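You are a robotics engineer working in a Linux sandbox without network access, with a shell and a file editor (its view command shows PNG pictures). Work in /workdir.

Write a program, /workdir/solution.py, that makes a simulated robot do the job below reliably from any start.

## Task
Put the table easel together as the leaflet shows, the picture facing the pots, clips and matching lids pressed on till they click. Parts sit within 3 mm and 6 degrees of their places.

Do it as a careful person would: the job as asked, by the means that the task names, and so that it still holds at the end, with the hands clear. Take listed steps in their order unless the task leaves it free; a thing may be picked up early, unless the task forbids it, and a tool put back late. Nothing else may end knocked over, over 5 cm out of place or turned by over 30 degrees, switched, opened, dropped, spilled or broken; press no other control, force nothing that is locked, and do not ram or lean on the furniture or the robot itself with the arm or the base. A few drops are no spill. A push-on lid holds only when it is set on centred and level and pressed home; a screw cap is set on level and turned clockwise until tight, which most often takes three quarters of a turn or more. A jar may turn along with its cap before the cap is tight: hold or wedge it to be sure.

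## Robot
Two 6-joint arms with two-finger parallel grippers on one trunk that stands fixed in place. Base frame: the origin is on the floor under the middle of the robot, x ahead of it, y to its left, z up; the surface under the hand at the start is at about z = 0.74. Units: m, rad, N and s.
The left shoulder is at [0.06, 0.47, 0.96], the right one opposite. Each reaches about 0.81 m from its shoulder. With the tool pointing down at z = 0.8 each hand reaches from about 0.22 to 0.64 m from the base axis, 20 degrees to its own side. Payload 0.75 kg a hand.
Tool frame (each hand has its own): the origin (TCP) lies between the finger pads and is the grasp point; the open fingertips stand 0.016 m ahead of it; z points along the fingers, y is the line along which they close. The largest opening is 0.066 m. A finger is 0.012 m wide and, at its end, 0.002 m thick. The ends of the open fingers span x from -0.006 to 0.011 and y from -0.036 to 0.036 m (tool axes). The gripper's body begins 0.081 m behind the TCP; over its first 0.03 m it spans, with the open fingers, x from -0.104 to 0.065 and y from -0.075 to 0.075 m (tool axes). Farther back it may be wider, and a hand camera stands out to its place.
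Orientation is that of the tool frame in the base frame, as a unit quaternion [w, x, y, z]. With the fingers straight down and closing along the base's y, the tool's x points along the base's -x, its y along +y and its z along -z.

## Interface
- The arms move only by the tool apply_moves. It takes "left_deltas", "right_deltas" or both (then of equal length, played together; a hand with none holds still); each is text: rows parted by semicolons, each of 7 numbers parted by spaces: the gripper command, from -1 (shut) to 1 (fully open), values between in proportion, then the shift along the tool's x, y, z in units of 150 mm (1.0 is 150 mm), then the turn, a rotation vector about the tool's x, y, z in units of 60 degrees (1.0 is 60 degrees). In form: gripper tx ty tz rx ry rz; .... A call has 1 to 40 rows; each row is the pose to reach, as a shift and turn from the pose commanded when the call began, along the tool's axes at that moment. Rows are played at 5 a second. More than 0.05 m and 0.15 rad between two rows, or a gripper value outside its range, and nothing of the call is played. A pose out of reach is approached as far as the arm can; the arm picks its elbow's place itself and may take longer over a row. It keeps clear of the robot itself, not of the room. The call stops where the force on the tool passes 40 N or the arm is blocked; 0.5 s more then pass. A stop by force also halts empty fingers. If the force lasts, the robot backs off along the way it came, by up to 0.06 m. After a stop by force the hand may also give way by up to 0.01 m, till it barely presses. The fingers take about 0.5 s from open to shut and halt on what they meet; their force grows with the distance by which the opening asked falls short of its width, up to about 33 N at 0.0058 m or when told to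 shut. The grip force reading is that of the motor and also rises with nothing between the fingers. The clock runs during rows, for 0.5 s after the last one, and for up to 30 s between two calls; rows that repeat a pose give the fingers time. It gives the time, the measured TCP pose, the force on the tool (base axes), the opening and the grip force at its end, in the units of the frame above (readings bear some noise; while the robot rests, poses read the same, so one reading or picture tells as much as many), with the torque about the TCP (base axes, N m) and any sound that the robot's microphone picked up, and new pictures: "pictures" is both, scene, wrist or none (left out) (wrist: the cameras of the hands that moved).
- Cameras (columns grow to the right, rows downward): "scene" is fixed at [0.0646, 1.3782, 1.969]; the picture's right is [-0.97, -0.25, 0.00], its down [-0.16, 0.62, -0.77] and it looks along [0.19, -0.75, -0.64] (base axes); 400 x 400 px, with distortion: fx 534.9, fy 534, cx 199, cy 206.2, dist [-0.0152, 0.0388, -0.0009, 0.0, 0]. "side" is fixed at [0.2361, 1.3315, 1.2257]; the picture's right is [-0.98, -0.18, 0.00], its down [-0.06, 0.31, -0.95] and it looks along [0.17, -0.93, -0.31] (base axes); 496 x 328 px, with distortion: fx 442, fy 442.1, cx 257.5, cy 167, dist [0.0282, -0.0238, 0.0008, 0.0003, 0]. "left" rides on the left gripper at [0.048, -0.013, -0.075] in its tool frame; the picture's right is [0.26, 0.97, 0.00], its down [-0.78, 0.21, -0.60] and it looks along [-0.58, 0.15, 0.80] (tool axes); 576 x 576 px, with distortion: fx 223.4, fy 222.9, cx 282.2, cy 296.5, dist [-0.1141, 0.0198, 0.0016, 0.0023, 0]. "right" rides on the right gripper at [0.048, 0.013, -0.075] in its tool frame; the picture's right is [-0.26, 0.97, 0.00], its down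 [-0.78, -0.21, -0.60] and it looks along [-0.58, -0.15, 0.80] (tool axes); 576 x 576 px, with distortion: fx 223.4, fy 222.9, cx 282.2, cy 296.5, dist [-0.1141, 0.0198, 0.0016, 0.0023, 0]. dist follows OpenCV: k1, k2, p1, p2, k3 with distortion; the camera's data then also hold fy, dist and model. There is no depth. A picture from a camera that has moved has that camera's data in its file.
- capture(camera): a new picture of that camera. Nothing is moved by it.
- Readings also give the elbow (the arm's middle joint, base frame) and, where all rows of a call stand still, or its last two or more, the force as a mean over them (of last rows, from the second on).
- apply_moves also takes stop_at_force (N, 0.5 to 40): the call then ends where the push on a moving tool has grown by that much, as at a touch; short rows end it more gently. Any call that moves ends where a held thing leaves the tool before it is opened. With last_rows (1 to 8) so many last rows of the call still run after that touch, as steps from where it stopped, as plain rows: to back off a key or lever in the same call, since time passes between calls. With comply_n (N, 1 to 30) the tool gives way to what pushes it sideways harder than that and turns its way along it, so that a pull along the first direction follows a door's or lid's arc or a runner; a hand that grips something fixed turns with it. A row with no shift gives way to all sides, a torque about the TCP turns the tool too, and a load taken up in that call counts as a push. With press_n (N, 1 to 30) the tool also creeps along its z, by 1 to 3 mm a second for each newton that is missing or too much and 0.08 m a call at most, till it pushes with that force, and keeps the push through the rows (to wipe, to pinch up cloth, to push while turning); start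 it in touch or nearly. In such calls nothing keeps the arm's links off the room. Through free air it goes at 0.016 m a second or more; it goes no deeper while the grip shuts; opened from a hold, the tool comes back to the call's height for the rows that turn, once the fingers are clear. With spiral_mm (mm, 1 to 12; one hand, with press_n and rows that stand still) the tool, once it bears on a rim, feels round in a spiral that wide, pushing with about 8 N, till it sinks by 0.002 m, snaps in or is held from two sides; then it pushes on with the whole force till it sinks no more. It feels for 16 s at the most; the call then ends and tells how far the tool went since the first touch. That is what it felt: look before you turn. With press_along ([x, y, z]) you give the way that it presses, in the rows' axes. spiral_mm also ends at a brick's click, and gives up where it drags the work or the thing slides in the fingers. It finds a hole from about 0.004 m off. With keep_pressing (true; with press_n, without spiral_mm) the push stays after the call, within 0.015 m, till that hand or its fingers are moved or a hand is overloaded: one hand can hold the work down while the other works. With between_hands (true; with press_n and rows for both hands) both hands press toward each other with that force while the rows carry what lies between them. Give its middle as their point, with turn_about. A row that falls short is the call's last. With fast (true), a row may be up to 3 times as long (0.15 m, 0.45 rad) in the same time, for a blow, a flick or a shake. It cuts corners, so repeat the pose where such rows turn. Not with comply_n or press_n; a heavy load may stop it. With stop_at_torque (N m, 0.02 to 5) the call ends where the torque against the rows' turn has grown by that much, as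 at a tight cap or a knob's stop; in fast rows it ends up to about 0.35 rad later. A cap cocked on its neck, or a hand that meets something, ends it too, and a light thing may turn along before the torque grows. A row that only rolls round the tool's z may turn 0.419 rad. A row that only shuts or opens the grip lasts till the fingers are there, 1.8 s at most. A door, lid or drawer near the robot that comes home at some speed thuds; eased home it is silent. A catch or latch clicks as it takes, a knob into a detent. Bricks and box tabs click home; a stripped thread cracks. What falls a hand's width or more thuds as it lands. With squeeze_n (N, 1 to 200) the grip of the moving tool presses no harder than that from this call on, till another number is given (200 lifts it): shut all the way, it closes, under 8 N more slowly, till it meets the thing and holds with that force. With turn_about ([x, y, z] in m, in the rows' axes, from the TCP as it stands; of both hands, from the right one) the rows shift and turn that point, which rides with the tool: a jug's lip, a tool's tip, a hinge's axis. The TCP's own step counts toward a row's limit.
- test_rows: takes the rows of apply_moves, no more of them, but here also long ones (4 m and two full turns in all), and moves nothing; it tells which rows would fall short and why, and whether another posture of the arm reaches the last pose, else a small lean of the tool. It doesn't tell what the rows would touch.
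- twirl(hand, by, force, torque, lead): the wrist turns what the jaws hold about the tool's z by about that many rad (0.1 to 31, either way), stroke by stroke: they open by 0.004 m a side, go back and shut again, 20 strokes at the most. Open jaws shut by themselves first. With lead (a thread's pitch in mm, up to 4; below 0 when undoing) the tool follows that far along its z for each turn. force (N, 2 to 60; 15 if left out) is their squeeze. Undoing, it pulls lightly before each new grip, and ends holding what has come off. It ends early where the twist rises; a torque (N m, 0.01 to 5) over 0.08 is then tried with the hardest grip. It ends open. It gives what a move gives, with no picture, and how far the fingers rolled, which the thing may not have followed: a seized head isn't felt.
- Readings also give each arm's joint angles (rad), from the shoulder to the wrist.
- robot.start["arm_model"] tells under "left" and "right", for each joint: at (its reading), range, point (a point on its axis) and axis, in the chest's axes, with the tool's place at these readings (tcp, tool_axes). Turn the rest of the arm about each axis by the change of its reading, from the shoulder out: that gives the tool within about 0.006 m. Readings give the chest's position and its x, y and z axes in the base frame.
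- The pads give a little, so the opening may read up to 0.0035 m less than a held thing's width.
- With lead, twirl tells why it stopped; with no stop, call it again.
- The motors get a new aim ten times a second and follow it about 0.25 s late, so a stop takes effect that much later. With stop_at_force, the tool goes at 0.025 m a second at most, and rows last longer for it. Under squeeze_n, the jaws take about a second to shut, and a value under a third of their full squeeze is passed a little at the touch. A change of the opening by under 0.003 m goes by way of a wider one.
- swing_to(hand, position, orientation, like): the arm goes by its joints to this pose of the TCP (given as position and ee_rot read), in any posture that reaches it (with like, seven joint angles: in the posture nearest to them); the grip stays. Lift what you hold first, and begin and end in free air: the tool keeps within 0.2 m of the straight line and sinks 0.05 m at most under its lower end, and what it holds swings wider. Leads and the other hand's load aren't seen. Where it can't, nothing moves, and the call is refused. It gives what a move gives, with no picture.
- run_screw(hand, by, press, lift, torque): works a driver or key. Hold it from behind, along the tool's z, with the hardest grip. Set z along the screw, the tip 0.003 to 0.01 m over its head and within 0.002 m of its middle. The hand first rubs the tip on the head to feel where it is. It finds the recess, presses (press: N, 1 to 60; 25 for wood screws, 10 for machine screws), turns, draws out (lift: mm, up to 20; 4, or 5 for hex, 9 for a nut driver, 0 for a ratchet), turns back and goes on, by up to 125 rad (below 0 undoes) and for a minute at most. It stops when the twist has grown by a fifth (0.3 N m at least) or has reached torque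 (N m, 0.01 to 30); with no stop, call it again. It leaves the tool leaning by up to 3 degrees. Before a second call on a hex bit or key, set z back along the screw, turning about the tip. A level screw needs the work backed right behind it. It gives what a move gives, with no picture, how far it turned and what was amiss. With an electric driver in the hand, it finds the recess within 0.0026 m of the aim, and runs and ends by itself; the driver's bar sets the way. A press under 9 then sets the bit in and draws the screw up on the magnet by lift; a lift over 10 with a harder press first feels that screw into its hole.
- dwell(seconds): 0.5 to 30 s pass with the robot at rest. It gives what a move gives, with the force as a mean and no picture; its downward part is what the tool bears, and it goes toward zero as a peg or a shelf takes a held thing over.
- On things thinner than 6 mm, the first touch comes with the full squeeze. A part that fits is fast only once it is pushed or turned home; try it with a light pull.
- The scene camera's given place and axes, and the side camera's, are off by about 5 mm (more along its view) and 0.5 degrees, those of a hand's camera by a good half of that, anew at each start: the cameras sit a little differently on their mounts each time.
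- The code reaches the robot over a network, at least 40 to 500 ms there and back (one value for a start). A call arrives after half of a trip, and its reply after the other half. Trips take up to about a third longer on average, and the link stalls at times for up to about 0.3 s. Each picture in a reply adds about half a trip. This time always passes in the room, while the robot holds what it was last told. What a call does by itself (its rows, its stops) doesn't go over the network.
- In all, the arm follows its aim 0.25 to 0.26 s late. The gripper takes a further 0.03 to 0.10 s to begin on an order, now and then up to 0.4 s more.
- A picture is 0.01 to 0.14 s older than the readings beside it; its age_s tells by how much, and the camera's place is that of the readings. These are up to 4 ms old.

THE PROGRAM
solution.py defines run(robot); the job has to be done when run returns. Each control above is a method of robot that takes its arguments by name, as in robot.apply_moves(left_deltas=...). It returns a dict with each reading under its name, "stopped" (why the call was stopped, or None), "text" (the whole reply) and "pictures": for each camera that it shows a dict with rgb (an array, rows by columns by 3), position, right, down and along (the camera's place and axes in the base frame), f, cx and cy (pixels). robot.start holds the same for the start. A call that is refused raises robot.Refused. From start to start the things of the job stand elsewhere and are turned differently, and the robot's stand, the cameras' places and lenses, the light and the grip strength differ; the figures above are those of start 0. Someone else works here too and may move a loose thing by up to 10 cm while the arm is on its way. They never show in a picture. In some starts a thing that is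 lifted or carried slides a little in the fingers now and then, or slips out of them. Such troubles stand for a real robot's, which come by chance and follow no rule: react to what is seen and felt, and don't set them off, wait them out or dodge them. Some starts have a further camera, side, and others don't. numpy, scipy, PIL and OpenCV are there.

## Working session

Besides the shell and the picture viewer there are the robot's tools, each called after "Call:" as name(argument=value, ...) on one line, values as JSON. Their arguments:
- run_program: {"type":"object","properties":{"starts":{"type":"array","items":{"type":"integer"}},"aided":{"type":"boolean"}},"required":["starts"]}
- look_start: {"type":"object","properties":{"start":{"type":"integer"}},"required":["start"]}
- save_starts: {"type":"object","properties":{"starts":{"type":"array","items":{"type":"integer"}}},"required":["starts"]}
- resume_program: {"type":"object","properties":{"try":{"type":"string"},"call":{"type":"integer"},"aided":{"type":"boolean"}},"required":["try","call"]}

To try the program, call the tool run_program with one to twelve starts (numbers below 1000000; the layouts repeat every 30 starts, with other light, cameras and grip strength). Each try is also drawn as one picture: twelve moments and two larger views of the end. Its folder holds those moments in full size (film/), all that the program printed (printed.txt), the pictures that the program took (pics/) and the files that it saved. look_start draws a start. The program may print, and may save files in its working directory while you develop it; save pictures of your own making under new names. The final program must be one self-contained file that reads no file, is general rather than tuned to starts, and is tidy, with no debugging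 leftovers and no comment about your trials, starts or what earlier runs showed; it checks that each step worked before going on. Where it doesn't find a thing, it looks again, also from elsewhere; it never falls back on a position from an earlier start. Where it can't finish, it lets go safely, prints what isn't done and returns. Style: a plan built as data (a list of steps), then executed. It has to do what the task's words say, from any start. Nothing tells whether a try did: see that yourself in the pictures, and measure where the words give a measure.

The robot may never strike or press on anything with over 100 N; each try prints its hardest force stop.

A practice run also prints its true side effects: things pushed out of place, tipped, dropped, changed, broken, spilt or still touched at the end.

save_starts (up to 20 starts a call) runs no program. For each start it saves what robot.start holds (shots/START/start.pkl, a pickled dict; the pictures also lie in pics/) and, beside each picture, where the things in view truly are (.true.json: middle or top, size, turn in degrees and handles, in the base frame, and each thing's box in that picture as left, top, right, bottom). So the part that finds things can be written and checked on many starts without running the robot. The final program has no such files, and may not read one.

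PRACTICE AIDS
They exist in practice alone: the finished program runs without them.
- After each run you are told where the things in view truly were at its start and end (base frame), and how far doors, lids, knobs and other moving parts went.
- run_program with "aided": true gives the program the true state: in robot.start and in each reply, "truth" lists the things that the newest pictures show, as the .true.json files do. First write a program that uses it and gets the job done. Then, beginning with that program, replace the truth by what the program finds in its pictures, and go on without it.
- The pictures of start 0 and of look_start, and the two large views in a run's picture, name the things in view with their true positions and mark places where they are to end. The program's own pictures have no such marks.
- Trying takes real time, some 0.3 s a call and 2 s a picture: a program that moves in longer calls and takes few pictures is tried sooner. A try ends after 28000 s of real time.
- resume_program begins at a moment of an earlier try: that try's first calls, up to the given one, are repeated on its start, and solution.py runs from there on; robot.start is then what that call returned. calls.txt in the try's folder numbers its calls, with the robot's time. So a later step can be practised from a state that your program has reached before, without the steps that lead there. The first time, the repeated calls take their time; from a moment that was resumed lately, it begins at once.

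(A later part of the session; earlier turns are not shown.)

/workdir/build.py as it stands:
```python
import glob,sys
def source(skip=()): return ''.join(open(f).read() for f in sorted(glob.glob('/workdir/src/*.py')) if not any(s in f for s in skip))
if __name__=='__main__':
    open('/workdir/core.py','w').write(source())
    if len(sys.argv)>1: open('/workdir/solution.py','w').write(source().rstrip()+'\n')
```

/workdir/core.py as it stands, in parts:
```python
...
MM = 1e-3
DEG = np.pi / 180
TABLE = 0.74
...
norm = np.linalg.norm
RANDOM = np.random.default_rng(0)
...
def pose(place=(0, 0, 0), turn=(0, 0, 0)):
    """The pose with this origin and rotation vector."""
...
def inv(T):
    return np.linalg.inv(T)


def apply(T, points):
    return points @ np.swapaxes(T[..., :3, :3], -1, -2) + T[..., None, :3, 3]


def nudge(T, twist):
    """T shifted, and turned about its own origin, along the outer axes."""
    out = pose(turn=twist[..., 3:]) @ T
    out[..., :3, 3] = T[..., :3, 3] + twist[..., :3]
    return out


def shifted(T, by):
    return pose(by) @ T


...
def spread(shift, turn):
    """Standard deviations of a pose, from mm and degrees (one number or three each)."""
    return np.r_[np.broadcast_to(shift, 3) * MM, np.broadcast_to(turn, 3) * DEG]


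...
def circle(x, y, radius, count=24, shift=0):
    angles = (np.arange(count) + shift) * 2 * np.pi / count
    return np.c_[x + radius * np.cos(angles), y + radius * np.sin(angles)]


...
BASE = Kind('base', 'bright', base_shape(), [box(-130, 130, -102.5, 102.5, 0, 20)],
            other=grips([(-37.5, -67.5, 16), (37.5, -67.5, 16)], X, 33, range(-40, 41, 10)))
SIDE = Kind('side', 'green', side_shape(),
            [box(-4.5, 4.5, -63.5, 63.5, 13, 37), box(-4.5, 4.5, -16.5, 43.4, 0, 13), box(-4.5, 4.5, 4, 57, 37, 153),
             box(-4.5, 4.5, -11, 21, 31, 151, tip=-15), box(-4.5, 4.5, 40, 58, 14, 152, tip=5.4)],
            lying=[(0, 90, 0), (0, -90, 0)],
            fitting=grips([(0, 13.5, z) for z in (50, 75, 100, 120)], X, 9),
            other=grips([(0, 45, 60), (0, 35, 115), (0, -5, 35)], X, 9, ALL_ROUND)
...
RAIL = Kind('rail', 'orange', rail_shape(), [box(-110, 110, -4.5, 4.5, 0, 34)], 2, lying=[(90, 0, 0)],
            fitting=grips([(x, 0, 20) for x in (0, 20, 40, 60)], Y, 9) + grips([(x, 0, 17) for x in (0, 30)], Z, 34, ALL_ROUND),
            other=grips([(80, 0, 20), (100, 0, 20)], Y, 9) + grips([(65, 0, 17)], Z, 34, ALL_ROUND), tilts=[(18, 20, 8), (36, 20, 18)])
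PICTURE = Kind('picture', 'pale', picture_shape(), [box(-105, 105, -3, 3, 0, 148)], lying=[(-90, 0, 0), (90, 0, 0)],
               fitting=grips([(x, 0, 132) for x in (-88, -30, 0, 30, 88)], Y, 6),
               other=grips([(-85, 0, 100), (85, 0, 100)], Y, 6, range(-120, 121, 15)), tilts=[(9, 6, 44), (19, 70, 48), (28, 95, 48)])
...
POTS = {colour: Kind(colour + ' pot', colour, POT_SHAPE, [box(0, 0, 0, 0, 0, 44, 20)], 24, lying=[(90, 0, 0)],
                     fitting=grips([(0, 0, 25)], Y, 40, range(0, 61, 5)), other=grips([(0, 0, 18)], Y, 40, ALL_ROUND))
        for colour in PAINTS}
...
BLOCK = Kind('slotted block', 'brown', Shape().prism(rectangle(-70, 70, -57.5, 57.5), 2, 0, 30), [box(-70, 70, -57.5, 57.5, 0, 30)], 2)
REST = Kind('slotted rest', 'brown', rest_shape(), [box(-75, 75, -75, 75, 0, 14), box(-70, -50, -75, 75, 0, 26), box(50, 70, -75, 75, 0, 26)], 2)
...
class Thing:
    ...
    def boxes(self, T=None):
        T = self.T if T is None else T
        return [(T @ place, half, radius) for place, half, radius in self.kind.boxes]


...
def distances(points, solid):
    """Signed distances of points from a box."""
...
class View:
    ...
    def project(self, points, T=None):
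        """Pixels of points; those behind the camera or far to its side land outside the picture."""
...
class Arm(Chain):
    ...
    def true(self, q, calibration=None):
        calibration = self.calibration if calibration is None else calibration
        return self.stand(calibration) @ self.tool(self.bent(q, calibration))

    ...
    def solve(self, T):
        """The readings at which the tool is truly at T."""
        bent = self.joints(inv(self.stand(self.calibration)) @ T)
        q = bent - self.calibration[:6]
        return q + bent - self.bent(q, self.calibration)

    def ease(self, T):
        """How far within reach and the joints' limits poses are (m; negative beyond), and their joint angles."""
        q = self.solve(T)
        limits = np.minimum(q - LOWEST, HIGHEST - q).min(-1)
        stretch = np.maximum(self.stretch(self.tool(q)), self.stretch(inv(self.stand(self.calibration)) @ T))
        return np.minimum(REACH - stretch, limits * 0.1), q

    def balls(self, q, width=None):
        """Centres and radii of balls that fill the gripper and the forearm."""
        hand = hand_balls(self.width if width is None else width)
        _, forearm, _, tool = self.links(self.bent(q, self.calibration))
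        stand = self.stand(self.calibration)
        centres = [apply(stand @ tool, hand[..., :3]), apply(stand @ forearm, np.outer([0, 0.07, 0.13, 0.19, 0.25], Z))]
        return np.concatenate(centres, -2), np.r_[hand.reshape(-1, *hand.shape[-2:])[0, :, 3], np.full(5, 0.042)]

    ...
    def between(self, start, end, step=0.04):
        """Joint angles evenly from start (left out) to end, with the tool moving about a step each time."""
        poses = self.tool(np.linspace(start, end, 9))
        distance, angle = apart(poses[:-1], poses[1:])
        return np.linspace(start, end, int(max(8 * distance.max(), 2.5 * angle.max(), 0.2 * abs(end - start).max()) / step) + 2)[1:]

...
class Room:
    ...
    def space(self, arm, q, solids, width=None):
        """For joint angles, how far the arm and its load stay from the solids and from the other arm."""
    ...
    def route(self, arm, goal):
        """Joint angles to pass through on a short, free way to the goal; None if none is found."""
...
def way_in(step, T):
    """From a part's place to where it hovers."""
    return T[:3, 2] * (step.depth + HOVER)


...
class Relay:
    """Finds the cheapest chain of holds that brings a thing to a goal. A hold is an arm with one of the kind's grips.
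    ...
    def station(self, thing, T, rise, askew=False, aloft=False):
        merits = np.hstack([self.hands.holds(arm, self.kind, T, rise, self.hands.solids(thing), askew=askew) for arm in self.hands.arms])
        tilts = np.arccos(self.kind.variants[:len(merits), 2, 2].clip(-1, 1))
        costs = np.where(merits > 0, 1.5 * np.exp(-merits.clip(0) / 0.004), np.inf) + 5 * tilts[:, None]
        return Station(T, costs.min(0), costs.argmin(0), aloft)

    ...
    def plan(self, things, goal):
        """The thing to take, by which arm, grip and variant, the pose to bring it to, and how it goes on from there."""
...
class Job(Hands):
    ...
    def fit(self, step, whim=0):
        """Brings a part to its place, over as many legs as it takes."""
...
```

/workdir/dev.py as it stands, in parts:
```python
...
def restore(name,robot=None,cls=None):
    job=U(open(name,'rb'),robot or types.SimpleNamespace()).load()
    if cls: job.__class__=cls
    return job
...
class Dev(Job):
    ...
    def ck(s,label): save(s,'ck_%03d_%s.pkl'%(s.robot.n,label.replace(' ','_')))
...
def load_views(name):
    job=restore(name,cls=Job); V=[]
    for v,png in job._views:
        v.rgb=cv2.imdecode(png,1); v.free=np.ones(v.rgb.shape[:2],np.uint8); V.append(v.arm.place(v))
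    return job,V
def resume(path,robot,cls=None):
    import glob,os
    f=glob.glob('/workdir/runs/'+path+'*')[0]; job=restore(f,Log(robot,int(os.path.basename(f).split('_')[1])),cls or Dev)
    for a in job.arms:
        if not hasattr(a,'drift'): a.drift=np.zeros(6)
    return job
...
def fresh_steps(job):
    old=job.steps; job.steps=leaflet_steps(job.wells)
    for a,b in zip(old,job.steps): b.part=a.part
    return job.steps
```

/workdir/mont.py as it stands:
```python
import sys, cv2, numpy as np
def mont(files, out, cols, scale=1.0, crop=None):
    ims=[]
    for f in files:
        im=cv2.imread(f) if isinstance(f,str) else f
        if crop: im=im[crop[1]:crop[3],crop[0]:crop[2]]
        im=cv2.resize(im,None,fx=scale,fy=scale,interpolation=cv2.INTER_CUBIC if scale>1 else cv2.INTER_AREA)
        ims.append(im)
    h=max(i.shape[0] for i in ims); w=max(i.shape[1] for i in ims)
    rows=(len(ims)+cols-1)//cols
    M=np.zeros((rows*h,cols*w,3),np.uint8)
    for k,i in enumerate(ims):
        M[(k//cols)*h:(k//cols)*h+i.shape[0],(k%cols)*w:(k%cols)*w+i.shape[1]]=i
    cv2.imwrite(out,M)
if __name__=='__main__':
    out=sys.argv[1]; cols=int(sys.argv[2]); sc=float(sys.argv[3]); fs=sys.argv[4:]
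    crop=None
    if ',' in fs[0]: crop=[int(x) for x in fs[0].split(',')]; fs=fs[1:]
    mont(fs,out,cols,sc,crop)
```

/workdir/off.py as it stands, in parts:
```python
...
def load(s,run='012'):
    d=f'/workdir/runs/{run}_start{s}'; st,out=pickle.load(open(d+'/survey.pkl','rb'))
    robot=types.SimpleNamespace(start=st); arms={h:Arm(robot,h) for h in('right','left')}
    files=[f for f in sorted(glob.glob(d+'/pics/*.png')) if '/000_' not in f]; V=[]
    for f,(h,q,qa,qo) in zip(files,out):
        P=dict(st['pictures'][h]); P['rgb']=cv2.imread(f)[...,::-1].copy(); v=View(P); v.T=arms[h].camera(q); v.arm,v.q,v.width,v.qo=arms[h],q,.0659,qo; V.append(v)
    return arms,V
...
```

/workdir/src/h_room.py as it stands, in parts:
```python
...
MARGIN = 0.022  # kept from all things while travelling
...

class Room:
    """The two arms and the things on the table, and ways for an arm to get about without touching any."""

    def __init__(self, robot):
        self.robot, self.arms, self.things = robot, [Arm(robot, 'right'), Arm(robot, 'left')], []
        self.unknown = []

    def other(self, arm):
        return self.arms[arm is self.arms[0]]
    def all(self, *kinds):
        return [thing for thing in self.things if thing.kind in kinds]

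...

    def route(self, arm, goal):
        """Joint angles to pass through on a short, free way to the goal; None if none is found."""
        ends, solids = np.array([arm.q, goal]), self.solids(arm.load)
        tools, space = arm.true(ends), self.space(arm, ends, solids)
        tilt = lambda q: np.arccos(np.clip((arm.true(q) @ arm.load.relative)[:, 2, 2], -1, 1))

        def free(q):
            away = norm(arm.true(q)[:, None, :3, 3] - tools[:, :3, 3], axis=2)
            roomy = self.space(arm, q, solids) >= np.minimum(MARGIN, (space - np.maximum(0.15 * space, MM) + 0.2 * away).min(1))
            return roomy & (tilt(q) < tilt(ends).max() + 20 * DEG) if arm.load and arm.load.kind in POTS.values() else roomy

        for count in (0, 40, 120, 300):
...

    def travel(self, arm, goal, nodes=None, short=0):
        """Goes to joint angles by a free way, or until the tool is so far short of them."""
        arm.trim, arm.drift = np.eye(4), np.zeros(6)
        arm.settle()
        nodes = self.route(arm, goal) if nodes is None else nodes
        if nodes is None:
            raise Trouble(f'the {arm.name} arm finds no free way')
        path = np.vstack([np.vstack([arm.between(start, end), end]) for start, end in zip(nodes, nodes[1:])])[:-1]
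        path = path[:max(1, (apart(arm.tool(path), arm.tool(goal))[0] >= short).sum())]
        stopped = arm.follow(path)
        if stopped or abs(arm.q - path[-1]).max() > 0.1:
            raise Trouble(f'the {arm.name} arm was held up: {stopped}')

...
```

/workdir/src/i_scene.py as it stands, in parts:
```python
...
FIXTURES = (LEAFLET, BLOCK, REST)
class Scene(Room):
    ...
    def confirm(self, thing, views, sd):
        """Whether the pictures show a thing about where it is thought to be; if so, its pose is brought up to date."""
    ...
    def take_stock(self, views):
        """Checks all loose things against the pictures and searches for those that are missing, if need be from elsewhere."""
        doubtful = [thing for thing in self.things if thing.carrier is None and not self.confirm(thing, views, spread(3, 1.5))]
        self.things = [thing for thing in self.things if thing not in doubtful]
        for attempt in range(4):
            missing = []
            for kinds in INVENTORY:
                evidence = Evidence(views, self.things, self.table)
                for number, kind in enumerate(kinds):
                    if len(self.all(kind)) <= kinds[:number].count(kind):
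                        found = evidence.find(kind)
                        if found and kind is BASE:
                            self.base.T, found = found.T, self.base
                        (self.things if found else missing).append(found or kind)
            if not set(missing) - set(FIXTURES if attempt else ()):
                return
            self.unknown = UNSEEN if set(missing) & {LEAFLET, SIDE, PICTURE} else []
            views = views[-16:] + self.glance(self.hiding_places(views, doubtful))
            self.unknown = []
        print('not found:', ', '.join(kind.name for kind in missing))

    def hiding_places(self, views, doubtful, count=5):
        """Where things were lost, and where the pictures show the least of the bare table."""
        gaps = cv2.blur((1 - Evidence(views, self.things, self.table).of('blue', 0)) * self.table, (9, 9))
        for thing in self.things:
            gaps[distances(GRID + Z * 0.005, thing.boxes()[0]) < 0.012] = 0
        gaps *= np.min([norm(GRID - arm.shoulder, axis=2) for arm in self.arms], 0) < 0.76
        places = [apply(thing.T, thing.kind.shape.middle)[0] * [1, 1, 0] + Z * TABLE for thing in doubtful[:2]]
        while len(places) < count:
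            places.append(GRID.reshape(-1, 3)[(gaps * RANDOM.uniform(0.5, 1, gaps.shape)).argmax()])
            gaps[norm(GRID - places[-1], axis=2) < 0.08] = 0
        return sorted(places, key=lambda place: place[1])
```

View /workdir/runs/024_start0/film.png

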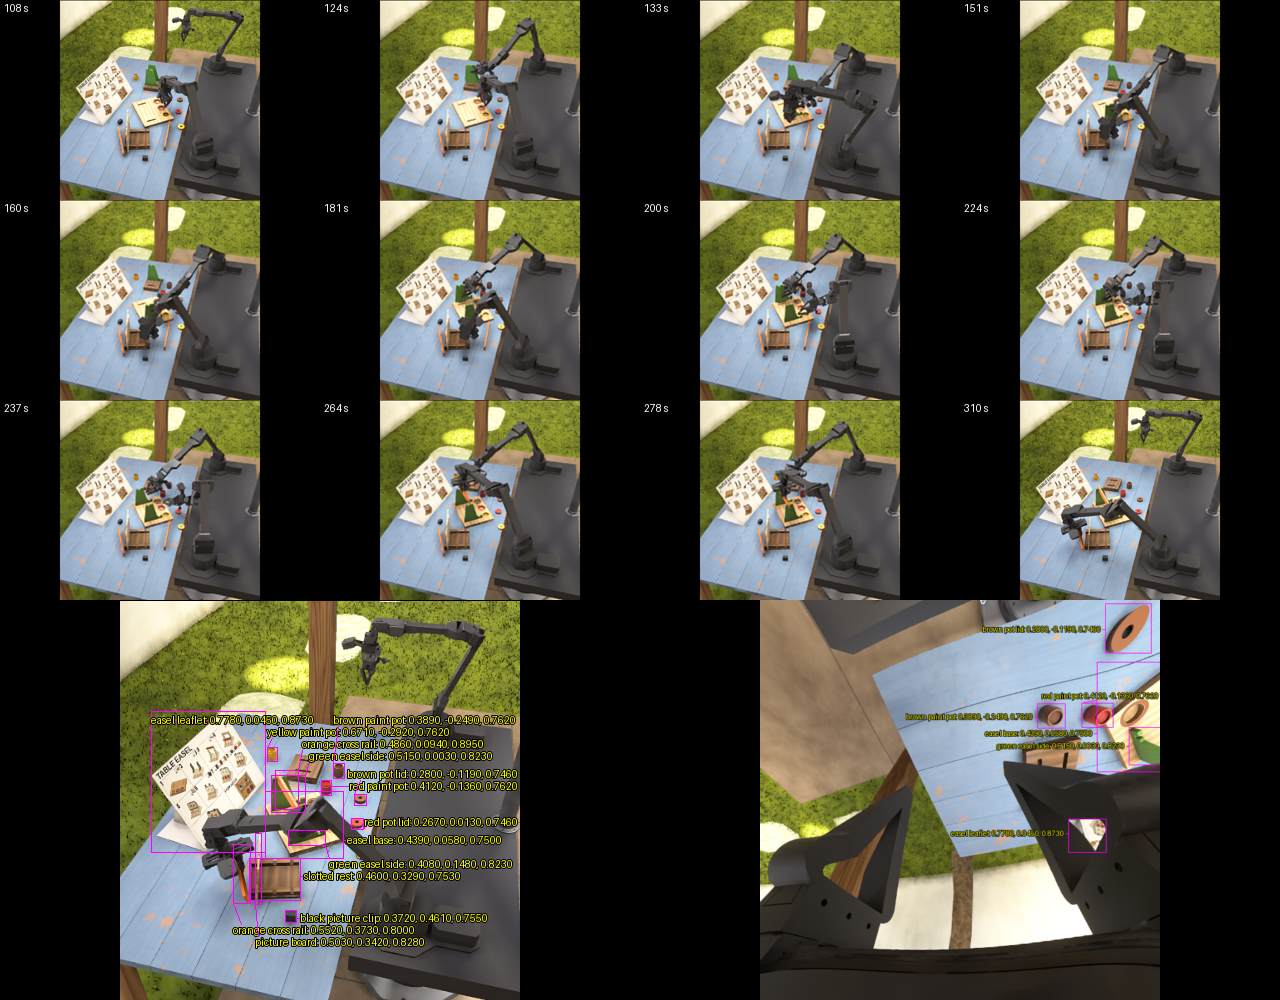

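```bash
cd /workdir && cat > solution.py <<'EOF'
import sys,time
sys.path.insert(0,'/workdir')
from dev import *
def run(robot):
    j=resume('023_start0/ck_146',robot)
    try:
        for step in fresh_steps(j)[3:]:
            print(step.name); j.fit(step); j.ck(step.name)
    finally: j.ck('fail')
EOF
```

```text
(no output)
```

Call:
resume_program(try="023_start0", call=146)

```text
start 0: the program crashed; ended at 310 s after 8 calls; force stops 0; side effects: ea rail1 is still touched; picture: runs/025_start0/film.png
truly, at the start (base frame, m): easel base middle [0.438, 0.041, 0.75], turned -92.0 degrees; green easel side middle [0.505, -0.204, 0.833], turned -89.0 degrees; green easel side middle [0.507, -0.274, 0.833], turned -89.0 degrees; orange cross rail middle [0.29, 0.259, 0.757], turned -85.0 degrees; orange cross rail middle [0.551, 0.375, 0.757], turned 119.0 degrees; picture board middle [0.511, 0.344, 0.828], turned -73.0 degrees; yellow paint pot middle [0.671, -0.292, 0.762], turned 22.0 degrees; red paint pot middle [0.412, -0.136, 0.762], turned 108.0 degrees; brown paint pot middle [0.389, -0.249, 0.762], turned -18.0 degrees; black picture clip middle [0.614, 0.217, 0.755], turned -111.0 degrees; black picture clip middle [0.372, 0.461, 0.755], turned -168.0 degrees; yellow pot lid middle [0.221, 0.157, 0.746], turned -146.0 degrees; red pot lid middle [0.267, 0.013, 0.746], turned 0.0 degrees; brown pot lid middle [0.28, -0.119, 0.746], turned -168.0 degrees; slotted rest middle [0.461, 0.329, 0.753], turned -73.0 degrees; slotted block middle [0.517, -0.239, 0.755], turned -89.0 degrees
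truly, at the end (base frame, m): easel base middle [0.439, 0.058, 0.75], turned -53.0 degrees; green easel side middle [0.408, 0.148, 0.823], turned -53.0 degrees; green easel side middle [0.515, 0.003, 0.823], turned -53.0 degrees; orange cross rail middle [0.486, 0.094, 0.895], turned 127.0 degrees; orange cross rail middle [0.551, 0.373, 0.8], turned 119.0 degrees; picture board middle [0.504, 0.342, 0.828], turned -73.0 degrees; yellow paint pot middle [0.671, -0.292, 0.762], turned 22.0 degrees; red paint pot middle [0.412, -0.136, 0.762], turned 108.0 degrees; brown paint pot middle [0.389, -0.249, 0.762], turned -18.0 degrees; black picture clip middle [0.614, 0.217, 0.755], turned -111.0 degrees; black picture clip middle [0.372, 0.461, 0.755], turned -168.0 degrees; yellow pot lid middle [0.221, 0.157, 0.746], turned -146.0 degrees; red pot lid middle [0.267, 0.013, 0.746], turned 0.0 degrees; brown pot lid middle [0.28, -0.119, 0.746], turned -168.0 degrees; slotted rest middle [0.46, 0.329, 0.753], turned -73.0 degrees; easel leaflet middle [0.778, 0.045, 0.873], turned -99.0 degrees
lower rail
  leg left [ 0.  0. 20.] lean 0 variant 4 [0.42 0.06 0.76] True None
  #148 confirm rail True [ -1.7   2.8  -8.7 |  0.2   0.2   0.0]
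  #150 confirm rail True [  0.1  -0.4   0.5 |  0.1  -0.0  -0.0]
Traceback (most recent call last):
  File "solution.py", line 8, in run
    print(step.name); j.fit(step); j.ck(step.name)
                      ~~~~~^^^^^^
  File "/workdir/core.py", line 1877, in fit
    return Insertion(self, leg.arm, step, entry).run()
           ~~~~~~~~~~~~~~~~~~~~~~~~~~~~~~~~~~~~~~~~~^^
  File "/workdir/core.py", line 1698, in run
    self.job.carry(arm, self.tool(step.depth + HOVER) @ self.part.relative)
    ~~~~~~~~~~~~~~^^^^^^^^^^^^^^^^^^^^^^^^^^^^^^^^^^^^^^^^^^^^^^^^^^^^^^^^^
  File "/workdir/core.py", line 1559, in carry
    self.approach(arm, T @ inv(arm.load.relative), 0.05)
    ~~~~~~~~~~~~~^^^^^^^^^^^^^^^^^^^^^^^^^^^^^^^^^^^^^^^
  File "/workdir/core.py", line 1510, in approach
    self.travel(arm, goal, nodes, short)
    ~~~~~~~~~~~^^^^^^^^^^^^^^^^^^^^^^^^^
  File "/workdir/core.py", line 1125, in travel
    raise Trouble(f'the {arm.name} arm finds no free way')
core.Trouble: the left arm finds no free way
```

```bash
cd /workdir && cat > t8.py <<'EOF'
from dev import *
import time,glob
np.set_printoptions(linewidth=200,suppress=True,precision=1)
j=restore(glob.glob('runs/025_start0/ck_*fail*')[0],cls=Job); steps=fresh_steps(j); step=steps[3]; arm=j.arms[1]
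for t in j.things: print(t.kind.name,(t.T[:3,3]*1e3).round(), 'tilt',round(np.arccos(t.T[2,2].clip(-1,1))/DEG,1))
solids=j.solids(arm.load)
for d in (0,.01,.02,.04,.06,.1,.15):
    e,q=arm.ease(np.array([shifted(arm.T,Z*d),arm.T@pose(-Z*d)])); print(d,e*1e3,j.space(arm,q,solids)*1e3)
for t in j.things:
    if t is not arm.load: print(t.kind.name,j.space(arm,arm.q[None],t.boxes())*1e3,end=' ')
relay,T=Relay(j,step.kind),j.base.T@step.entry
goal=relay.station(arm.load,T,way_in(step,T)); leg=relay.plan([arm.load],goal)
G=shifted(leg.T,way_in(step,T))@inv(arm.load.relative); print()
for d in (0,.01,.02,.04,.06,.1,.15):
    e,q=arm.ease(np.array([shifted(G,Z*d),G@pose(-Z*d)])); print(d,e*1e3,j.space(arm,q,solids)*1e3)
print(arm.q,arm.solve(G))
for i in range(5):
    t=time.time(); r=j.route(arm,arm.solve(G)); print(None if r is None else len(r),time.time()-t)
EOF
python3 t8.py
```

```text
base [434.  68. 740.] tilt 0.0
leaflet [774.  60. 742.] tilt 1.3
side [402. 157. 747.] tilt 0.1
side [513.  14. 748.] tilt 0.6
slotted block [ 517. -228.  740.] tilt 0.2
picture [501. 356. 753.] tilt 0.1
rail [532. 385. 778.] tilt 17.9
rail [481. 104. 879.] tilt 0.4
slotted rest [451. 340. 740.] tilt 0.3
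yellow pot [ 673. -279.  740.] tilt 0.0
red pot [ 410. -127.  739.] tilt 0.1
brown pot [ 389. -241.  740.] tilt 0.6
yellow lid [214. 163. 740.] tilt 0.1
red lid [262.  20. 740.] tilt 0.1
brown lid [ 277. -113.  740.] tilt 0.1
clip [606. 229. 740.] tilt 0.3
clip [359. 469. 740.] tilt 0.1
0 [32.3 32.3] [12.9 12.9]
0.01 [33.9 32.9] [12.9 15.9]
0.02 [35.4 33.4] [12.9 19. ]
0.04 [38.2 33.9] [12.9 25. ]
0.06 [40.7 26.7] [12.9 31.2]
0.1 [32.9  9.1] [12.8 40. ]
0.15 [ 18.5 -15.8] [33. 40.]
base [40.] leaflet [40.] side [40.] side [40.] slotted block [40.] picture [12.9] rail [40.] slotted rest [13.4] yellow pot [40.] red pot [40.] brown pot [40.] yellow lid [40.] red lid [40.] brown lid [40.] clip [40.] clip [40.] 
0 [30.1 30.1] [12. 12.]
0.01 [28.7 28.8] [17.4 17.4]
0.02 [27.3 27.3] [20.9 20.9]
0.04 [23.7 23.8] [26. 26.]
0.06 [19.5 19.7] [31.2 31.1]
0.1 [9.2 9.4] [40. 40.]
0.15 [-7.3 -7. ] [40. 40.]
[0.1 0.8 1.2 0.2 1.4 2.2] [ 0.9  0.8  1.   0.   1.2 -0. ]
None 3.501593828201294
None 3.4146828651428223
None 3.673858880996704
None 3.4301178455352783
None 3.3157596588134766
```

```bash
cd /workdir && python3 - <<'EOF'
p='src/h_room.py'; s=open(p).read()
a=s.index("    def route(self"); b=s.index("    def travel(self")
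s=s[:a]+'''    def route(self, arm, goal):
        return Route(self, arm, goal).find()

'''+s[b:]
a=s.index("class Room:")
s=s[:a]+'''class Route:
    """The search for a free way of one arm: a tree of joint angles grows from either end until the two meet."""
    WEIGHTS = np.array([0.5, 0.5, 0.4, 0.25, 0.3, 0.25])

    def __init__(self, room, arm, goal):
        self.room, self.arm, self.ends, self.solids = room, arm, np.array([arm.q, goal]), room.solids(arm.load)
        self.tools, self.space, self.caution = arm.true(self.ends), room.space(arm, self.ends, self.solids), 1

    def free(self, q):
        """Whether joint angles leave the margin, which narrows toward ends that lie in tight places, and keep a pot upright."""
        arm = self.arm
        away = norm(arm.true(q)[:, None, :3, 3] - self.tools[:, :3, 3], axis=2)
        needed = (self.space - np.maximum(0.15 * self.space, MM) + 0.2 * self.caution ** 2 * away).min(1)
        free = self.room.space(arm, q, self.solids) >= np.minimum(MARGIN * (1 + self.caution) / 2, needed)
        if arm.load and arm.load.kind in POTS.values():
            tilts = np.arccos((arm.true(np.vstack([self.ends, q])) @ arm.load.relative)[:, 2, 2].clip(-1, 1))
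            free &= tilts[2:] < tilts[:2].max() + 20 * DEG
        return free

    def advance(self, starts, targets):
        """How far the arm gets from each start toward its target."""
        legs = [np.vstack([start, self.arm.between(start, target, 0.012)]) for start, target in zip(starts, targets)]
        free = np.split(self.free(np.vstack(legs)), np.cumsum([len(leg) for leg in legs])[:-1])
        return np.array([leg[np.argmin([*each[1:], False])] for leg, each in zip(legs, free)])

    def grow(self, tree, targets):
        """Adds branches toward some targets to a tree (a list of ways from its root) and returns them."""
        stems = [tree[k] for k in cdist(targets * self.WEIGHTS, [way[-1] * self.WEIGHTS for way in tree]).argmin(1)]
        branches = [[*stem, tip] for stem, tip in zip(stems, self.advance([stem[-1] for stem in stems], targets))]
        tree += [way for way in branches if (way[-1] != way[-2]).any()]
        return branches

    def targets(self, tree, count=60):
        """Joint angles drawn by chance, above the tree's tips and above the straight way."""
        tips = np.array([tree[k][-1] for k in RANDOM.integers(len(tree), size=count)])
        share, size = RANDOM.uniform(-1, 1, (count, 1)).clip(0), RANDOM.uniform(0.2, 1, (count, 1))
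        tools = self.arm.true(tips + share * (self.ends.sum(0) - tree[0][0] - tips))
        scatter = RANDOM.normal(size=(count, 6)) * spread(35, 12) + np.pad(Z * 0.1 - tools[:, :3, 2] * 0.04, ((0, 0), (0, 3)))
        ease, q = self.arm.ease(nudge(tools, scatter * size * (1 + share)))
        return np.vstack([self.ends.sum(0) - tree[0][0], q[ease > 0][:12]])

    def shorten(self, way):
        kept = [0]
        while kept[-1] < len(way) - 1:
            later = way[kept[-1] + 1:]
            reached = (self.advance([way[kept[-1]]] * len(later), later) == later).all(1)
            kept.append(kept[-1] + 1 + np.flatnonzero(reached).max(initial=0))
        return way[kept]

    def find(self):
        """Joint angles to pass through, or None."""
        if (self.advance(self.ends[:1], self.ends[1:]) == self.ends[1]).all():
            return self.ends
        trees, found = [[[end]] for end in self.ends], []
        for turn, self.caution in enumerate(np.linspace(1.3, 0, 40).clip(0, 1)):
            own, other = trees[turn % 2], trees[1 - turn % 2]
            branches = self.grow(own, self.targets(own))
            for way, back in zip(branches, self.grow(other, np.array([way[-1] for way in branches]))):
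                if (way[-1] == back[-1]).all():
                    found.append(np.array(way + back[-2::-1])[::1 - 2 * (turn % 2)])
            if found:
                length = lambda way: norm(np.diff(way, axis=0) * self.WEIGHTS, axis=1).sum()
                return min(map(self.shorten, sorted(found, key=length)[:2]), key=length)


'''+s[a:]
open(p,'w').write(s)
EOF
python3 build.py && python3 t8.py | tail -6
```

```text
[0.1 0.8 1.2 0.2 1.4 2.2] [ 0.9  0.8  1.   0.   1.2 -0. ]
5 1.2648258209228516
4 1.059438943862915
5 1.2220773696899414
6 1.1302366256713867
6 1.7037737369537354
```

```bash
cd /workdir && python3 - <<'EOF'
p='src/i_scene.py'; s=open(p).read()
s=s.replace('''            if not set(missing) - set(FIXTURES if attempt else ()):
                return
''','''            if not set(missing) - set(FIXTURES if attempt else ()):
                return self.ground(views)
''')
s=s.replace('''    def hiding_places(self''','''    def ground(self, views):
        """Fits once more, as standing on the table, the boards that nothing else bears."""
        for thing in self.all(SIDE, RAIL, PICTURE):
            T, middle = thing.T, np.r_[apply(thing.T, thing.kind.shape.middle)[0, :2], TABLE + 0.005]
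            if thing.carrier is None and min(distances(middle, bearer.boxes()[0]) for bearer in self.all(BASE, BLOCK, REST)) > 0.02:
                thing.T = shifted(T, Z * (TABLE - apply(T, thing.kind.skin)[:, 2].min()))
                if not self.confirm(thing, views, spread([7, 7, 0.5], 1)):
                    thing.T = T

    def hiding_places(self''')
open(p,'w').write(s)
EOF
python3 build.py
```

```text
(no output)
```

Call:
resume_program(try="023_start0", call=146)

```text
start 0: the program crashed; ended at 397 s after 64 calls; force stops 1, the hardest at 40 N; side effects: ea rail1 is still touched; picture: runs/026_start0/film.png
truly, at the start (base frame, m): easel base middle [0.438, 0.041, 0.75], turned -92.0 degrees; green easel side middle [0.505, -0.204, 0.833], turned -89.0 degrees; green easel side middle [0.507, -0.274, 0.833], turned -89.0 degrees; orange cross rail middle [0.29, 0.259, 0.757], turned -85.0 degrees; orange cross rail middle [0.551, 0.375, 0.757], turned 119.0 degrees; picture board middle [0.511, 0.344, 0.828], turned -73.0 degrees; yellow paint pot middle [0.671, -0.292, 0.762], turned 22.0 degrees; red paint pot middle [0.412, -0.136, 0.762], turned 108.0 degrees; brown paint pot middle [0.389, -0.249, 0.762], turned -18.0 degrees; black picture clip middle [0.614, 0.217, 0.755], turned -111.0 degrees; black picture clip middle [0.372, 0.461, 0.755], turned -168.0 degrees; yellow pot lid middle [0.221, 0.157, 0.746], turned -146.0 degrees; red pot lid middle [0.267, 0.013, 0.746], turned 0.0 degrees; brown pot lid middle [0.28, -0.119, 0.746], turned -168.0 degrees; slotted rest middle [0.461, 0.329, 0.753], turned -73.0 degrees; slotted block middle [0.517, -0.239, 0.755], turned -89.0 degrees
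truly, at the end (base frame, m): easel base middle [0.439, 0.059, 0.75], turned -53.0 degrees; green easel side middle [0.409, 0.148, 0.823], turned -53.0 degrees; green easel side middle [0.516, 0.004, 0.823], turned -53.0 degrees; orange cross rail middle [0.488, 0.094, 0.895], turned 127.0 degrees; orange cross rail middle [0.436, 0.039, 0.859], turned -54.0 degrees; picture board middle [0.504, 0.342, 0.828], turned -73.0 degrees; yellow paint pot middle [0.671, -0.292, 0.762], turned 22.0 degrees; red paint pot middle [0.412, -0.136, 0.762], turned 108.0 degrees; brown paint pot middle [0.389, -0.249, 0.762], turned -18.0 degrees; black picture clip middle [0.614, 0.217, 0.755], turned -111.0 degrees; black picture clip middle [0.372, 0.461, 0.755], turned -168.0 degrees; yellow pot lid middle [0.221, 0.157, 0.746], turned -146.0 degrees; red pot lid middle [0.267, 0.013, 0.746], turned 0.0 degrees; brown pot lid middle [0.28, -0.119, 0.746], turned -168.0 degrees; slotted block middle [0.517, -0.238, 0.755], turned -89.0 degrees; slotted rest middle [0.461, 0.329, 0.753], turned -73.0 degrees
over [[2.8, 2.2, 45.2], [2.6, 2.1, 52.4]] [ 1.2 -2.3 -0. ] [ 10.8 -17.5  16.8] [0.88 0.74 0.83 0.9 ]
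    near [[5.3, 2.0, 46.0], [5.2, 1.4, 51.8]] [ 0.8 -1.8 -0.2] [ 11.8 -17.8  26.2] [0.87 0.75 0.85 0.91]
    in [[9.6, 3.7, 43.5], [9.4, 2.4, 52.9]] [ 1.4 -3.  -0.4] [  7.8 -12.6  36.1] [0.87 0.68 0.85 0.91]
    up [[10.0, 3.1, 60.5], [9.7, 1.4, 70.2]] [ 1.4 -3.1 -0.5] [-0.8  1.9 -9. ] [0.87 0.76 0.83 0.86]
    near [[3.1, 0.7, 46.3], [3.0, 0.6, 50.9]] [ 1.  -1.5 -0. ] [  8.6 -13.4  25.7] [0.88 0.76 0.84 0.9 ]
   #175 apply_moves stopped: stopped in row 5 (left hand): the force on the tool passed its limit at 40 N (the readings are from after the stop); the commanded pose is now the measured one []
    in [[8.1, 1.5, 44.7], [7.9, 1.3, 53.5]] [ 1.2 -2.8 -0. ] [-7.6  6.5  1.1] [0.88 0.72 0.85 0.92]
    up [[11.2, 0.7, 74.2], [10.8, 0.5, 86.3]] [ 1.1 -3.9 -0.1] [-2.5  2.  -9.4] [0.87 0.74 0.84 0.83]
    near [[3.4, -0.0, 46.8], [3.3, 0.7, 52.4]] [ 0.3 -1.8  0.2] [ 5.5 -9.7 19.1] [0.87 0.75 0.84 0.9 ]
    in [[9.8, 1.4, 44.1], [9.5, 1.2, 54.2]] [ 0.8 -3.2 -0.1] [-8.1  6.8 24.1] [0.86 0.71 0.86 0.92]
    up [[15.7, 1.7, 75.9], [15.2, 0.9, 90.1]] [ 0.8 -4.5 -0.2] [ 8.  -8.6 -5.9] [0.88 0.72 0.8  0.84]
    near [[3.7, -0.0, 46.2], [3.6, -0.1, 52.8]] [ 0.4 -2.1 -0. ] [ 6.5 -9.7 15.6] [0.87 0.72 0.83 0.89]
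    in [[8.3, 0.7, 44.6], [8.0, 0.3, 53.7]] [ 0.7 -2.9 -0.1] [-7.7  5.5 24.5] [0.87 0.69 0.85 0.92]
    up [[11.9, 0.1, 74.1], [11.5, -0.6, 86.6]] [ 0.6 -4.  -0.2] [-2.6  2.7 -9.1] [0.86 0.71 0.83 0.85]
    near [[4.3, 0.1, 46.2], [4.2, 0.3, 52.5]] [ 0.5 -2.   0.1] [-4.7  1.5 16.9] [0.87 0.71 0.86 0.9 ]
    in [[9.1, 1.1, 43.8], [8.8, 0.6, 54.0]] [ 0.9 -3.3 -0.1] [  7.1 -11.4  27.6] [0.87 0.67 0.85 0.92]
    up [[15.6, 0.8, 73.7], [15.1, -0.3, 87.2]] [ 0.7 -4.3 -0.3] [-0.9  2.3 -9.3] [0.87 0.69 0.8  0.83]
Traceback (most recent call last):
  File "solution.py", line 8, in run
    print(step.name); j.fit(step); j.ck(step.name)
                      ~~~~~^^^^^^
  File "/workdir/core.py", line 1918, in fit
    return Insertion(self, leg.arm, step, entry).run()
           ~~~~~~~~~~~~~~~~~~~~~~~~~~~~~~~~~~~~~~~~~^^
  File "/workdir/core.py", line 1750, in run
    raise Trouble(f'the {step.name} does not go in')
core.Trouble: the lower rail does not go in
```

```bash
cd /workdir && head -8 runs/026_start0/printed.txt; ls runs/026_start0 | head -20
```

```text
lower rail
  leg left [ 0.  0. 20.] lean 0 variant 4 [0.42 0.06 0.76] True None
  #148 confirm rail True [ -2.2   3.1  -9.1 |  0.1   0.0   0.1]
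  #150 confirm rail True [ -0.5   0.5   0.2 |  0.1  -0.2   0.0]
    hover [[2.8, 2.2, 45.2], [2.6, 2.1, 52.4]] [ 1.2 -2.3 -0. ] [ 10.8 -17.5  16.8] [0.88 0.74 0.83 0.9 ]
    near [[5.3, 2.0, 46.0], [5.2, 1.4, 51.8]] [ 0.8 -1.8 -0.2] [ 11.8 -17.8  26.2] [0.87 0.75 0.85 0.91]
    in [[9.6, 3.7, 43.5], [9.4, 2.4, 52.9]] [ 1.4 -3.  -0.4] [  7.8 -12.6  36.1] [0.87 0.68 0.85 0.91]
    up [[10.0, 3.1, 60.5], [9.7, 1.4, 70.2]] [ 1.4 -3.1 -0.5] [-0.8  1.9 -9. ] [0.87 0.76 0.83 0.86]
calls.txt
ck_158_hover.pkl
ck_210_fail.pkl
cmp_160.pkl
cmp_164.pkl
cmp_167.pkl
cmp_170.pkl
cmp_174.pkl
cmp_177.pkl
cmp_180.pkl
cmp_184.pkl
cmp_187.pkl
cmp_190.pkl
cmp_194.pkl
cmp_197.pkl
cmp_200.pkl
cmp_204.pkl
cmp_207.pkl
cmp_210.pkl
film
```

View /workdir/runs/026_start0/o_167.jpg

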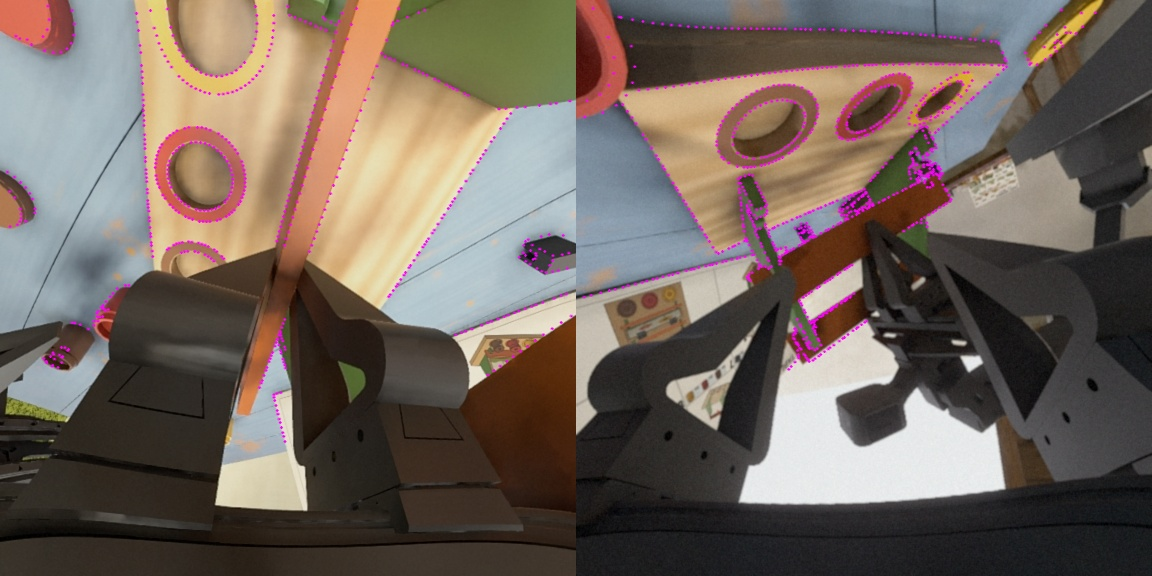

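```bash
cd /workdir && cat > t9.py <<'EOF'
from dev import *
import sys
np.set_printoptions(linewidth=200,suppress=True,precision=1)
j,V=load_views(sys.argv[1]); arm=V[0].arm
print((inv(j.base.T)@arm.T)[:3]*[1,1,1,1e3], arm.width)
v=V[1]; im=np.ascontiguousarray(255*(v.rgb[...,::-1]/255.)**.55).astype(np.uint8)
k=3; x0,y0,x1,y1=map(int,sys.argv[2:6]); im=cv2.resize(im[y0:y1,x0:x1],None,fx=k,fy=k,interpolation=cv2.INTER_CUBIC); raw=im.copy()
c,r=arm.balls(arm.q)
for p,rad in zip(c,r):
    u=(v.project(p)-[x0,y0])*k; R=rad/norm(p-v.T[:3,3])*v.focal[0]*k
    cv2.circle(im,tuple(int(a) for a in u),max(1,int(R)),(0,255,255),1)
cv2.imwrite('v/a.png',np.hstack([raw,im])[::-1,::-1])
EOF
python3 t9.py runs/026_start0/cmp_167.pkl 170 170 450 500
```

```text
[[ -1.    0.    0.   13.7]
 [  0.    1.    0.  -11.4]
 [ -0.    0.   -1.   96.6]] 0.008
```

View /workdir/v/a.png

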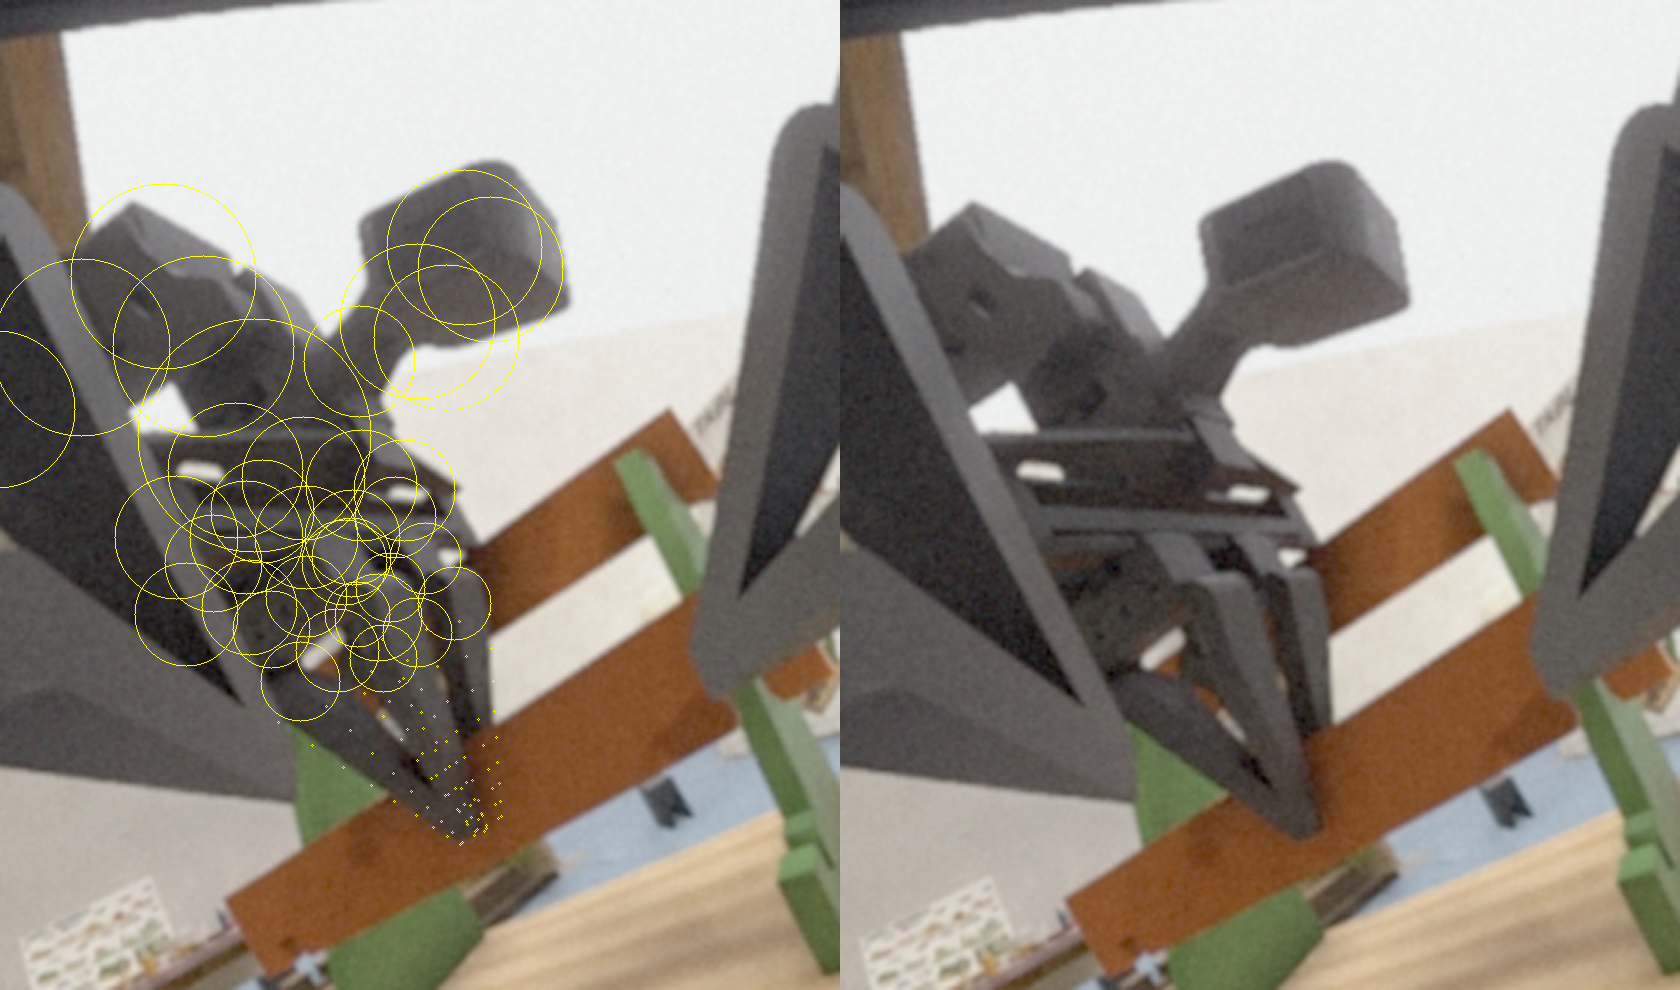

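```bash
cd /workdir && cat > t10.py <<'EOF'
from dev import *
import sys,glob
from mont import mont
np.set_printoptions(linewidth=200,suppress=True,precision=2)
ims=[]
for f in ['runs/023_start0/cmp_056.pkl','runs/023_start0/cmp_086.pkl','runs/023_start0/cmp_125.pkl','runs/023_start0/cmp_146.pkl','runs/026_start0/cmp_170.pkl','runs/023_start0/cmp_074.pkl']:
    j,V=load_views(f)
    for a,v in ((V[0].arm,V[1]),(V[1].arm,V[0])):
        c=apply(a.T,np.array([[0,0,-.09]]))[0]; u=v.project(c); d=norm(c-v.T[:3,3])
        if not ((u>40)&(u<500)).all(): continue
        print(f,a.name,apply(inv(a.T),v.T[:3,3][None]),a.width)
        h=int(.13/d*223); im=np.ascontiguousarray(255*(v.rgb[...,::-1]/255.)**.5).astype(np.uint8); im=cv2.copyMakeBorder(im,h,h,h,h,0); x0,y0=u.astype(int)
        k=560/(2*h); im=cv2.resize(im[y0:y0+2*h,x0:x0+2*h],None,fx=k,fy=k,interpolation=cv2.INTER_CUBIC)
        for y,col in((75,(0,255,255)),(60,(255,0,255))):
          for sx in(-1,1):
            P=apply(a.T,np.array([[x,sx*y,z] for x,z in((-20,-81),(20,-81),(20,-111),(-20,-111))])*MM)
            cv2.polylines(im,[((v.project(P)-[x0-h,y0-h]+.5)*k).astype(np.int32)],True,col,1)
        ims.append(im)
mont(ims[:6],'v/a.png',3)
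EOF
python3 t10.py
```

```text
runs/023_start0/cmp_056.pkl right [[-0.   -0.13  0.13]] 0.008
runs/023_start0/cmp_056.pkl left [[-0.14  0.11  0.06]] 0.0659
runs/023_start0/cmp_086.pkl right [[-0.12 -0.22 -0.11]] 0.008
runs/023_start0/cmp_125.pkl left [[-0.1  -0.14  0.02]] 0.008
runs/023_start0/cmp_146.pkl left [[-0.11 -0.15  0.03]] 0.0209
runs/023_start0/cmp_146.pkl right [[-0.11  0.06  0.09]] 0.0659
runs/026_start0/cmp_170.pkl left [[-0.11 -0.17  0.01]] 0.008
runs/023_start0/cmp_074.pkl right [[ 0.02 -0.14  0.18]] 0.0211
runs/023_start0/cmp_074.pkl left [[-0.18  0.09  0.09]] 0.0659
```

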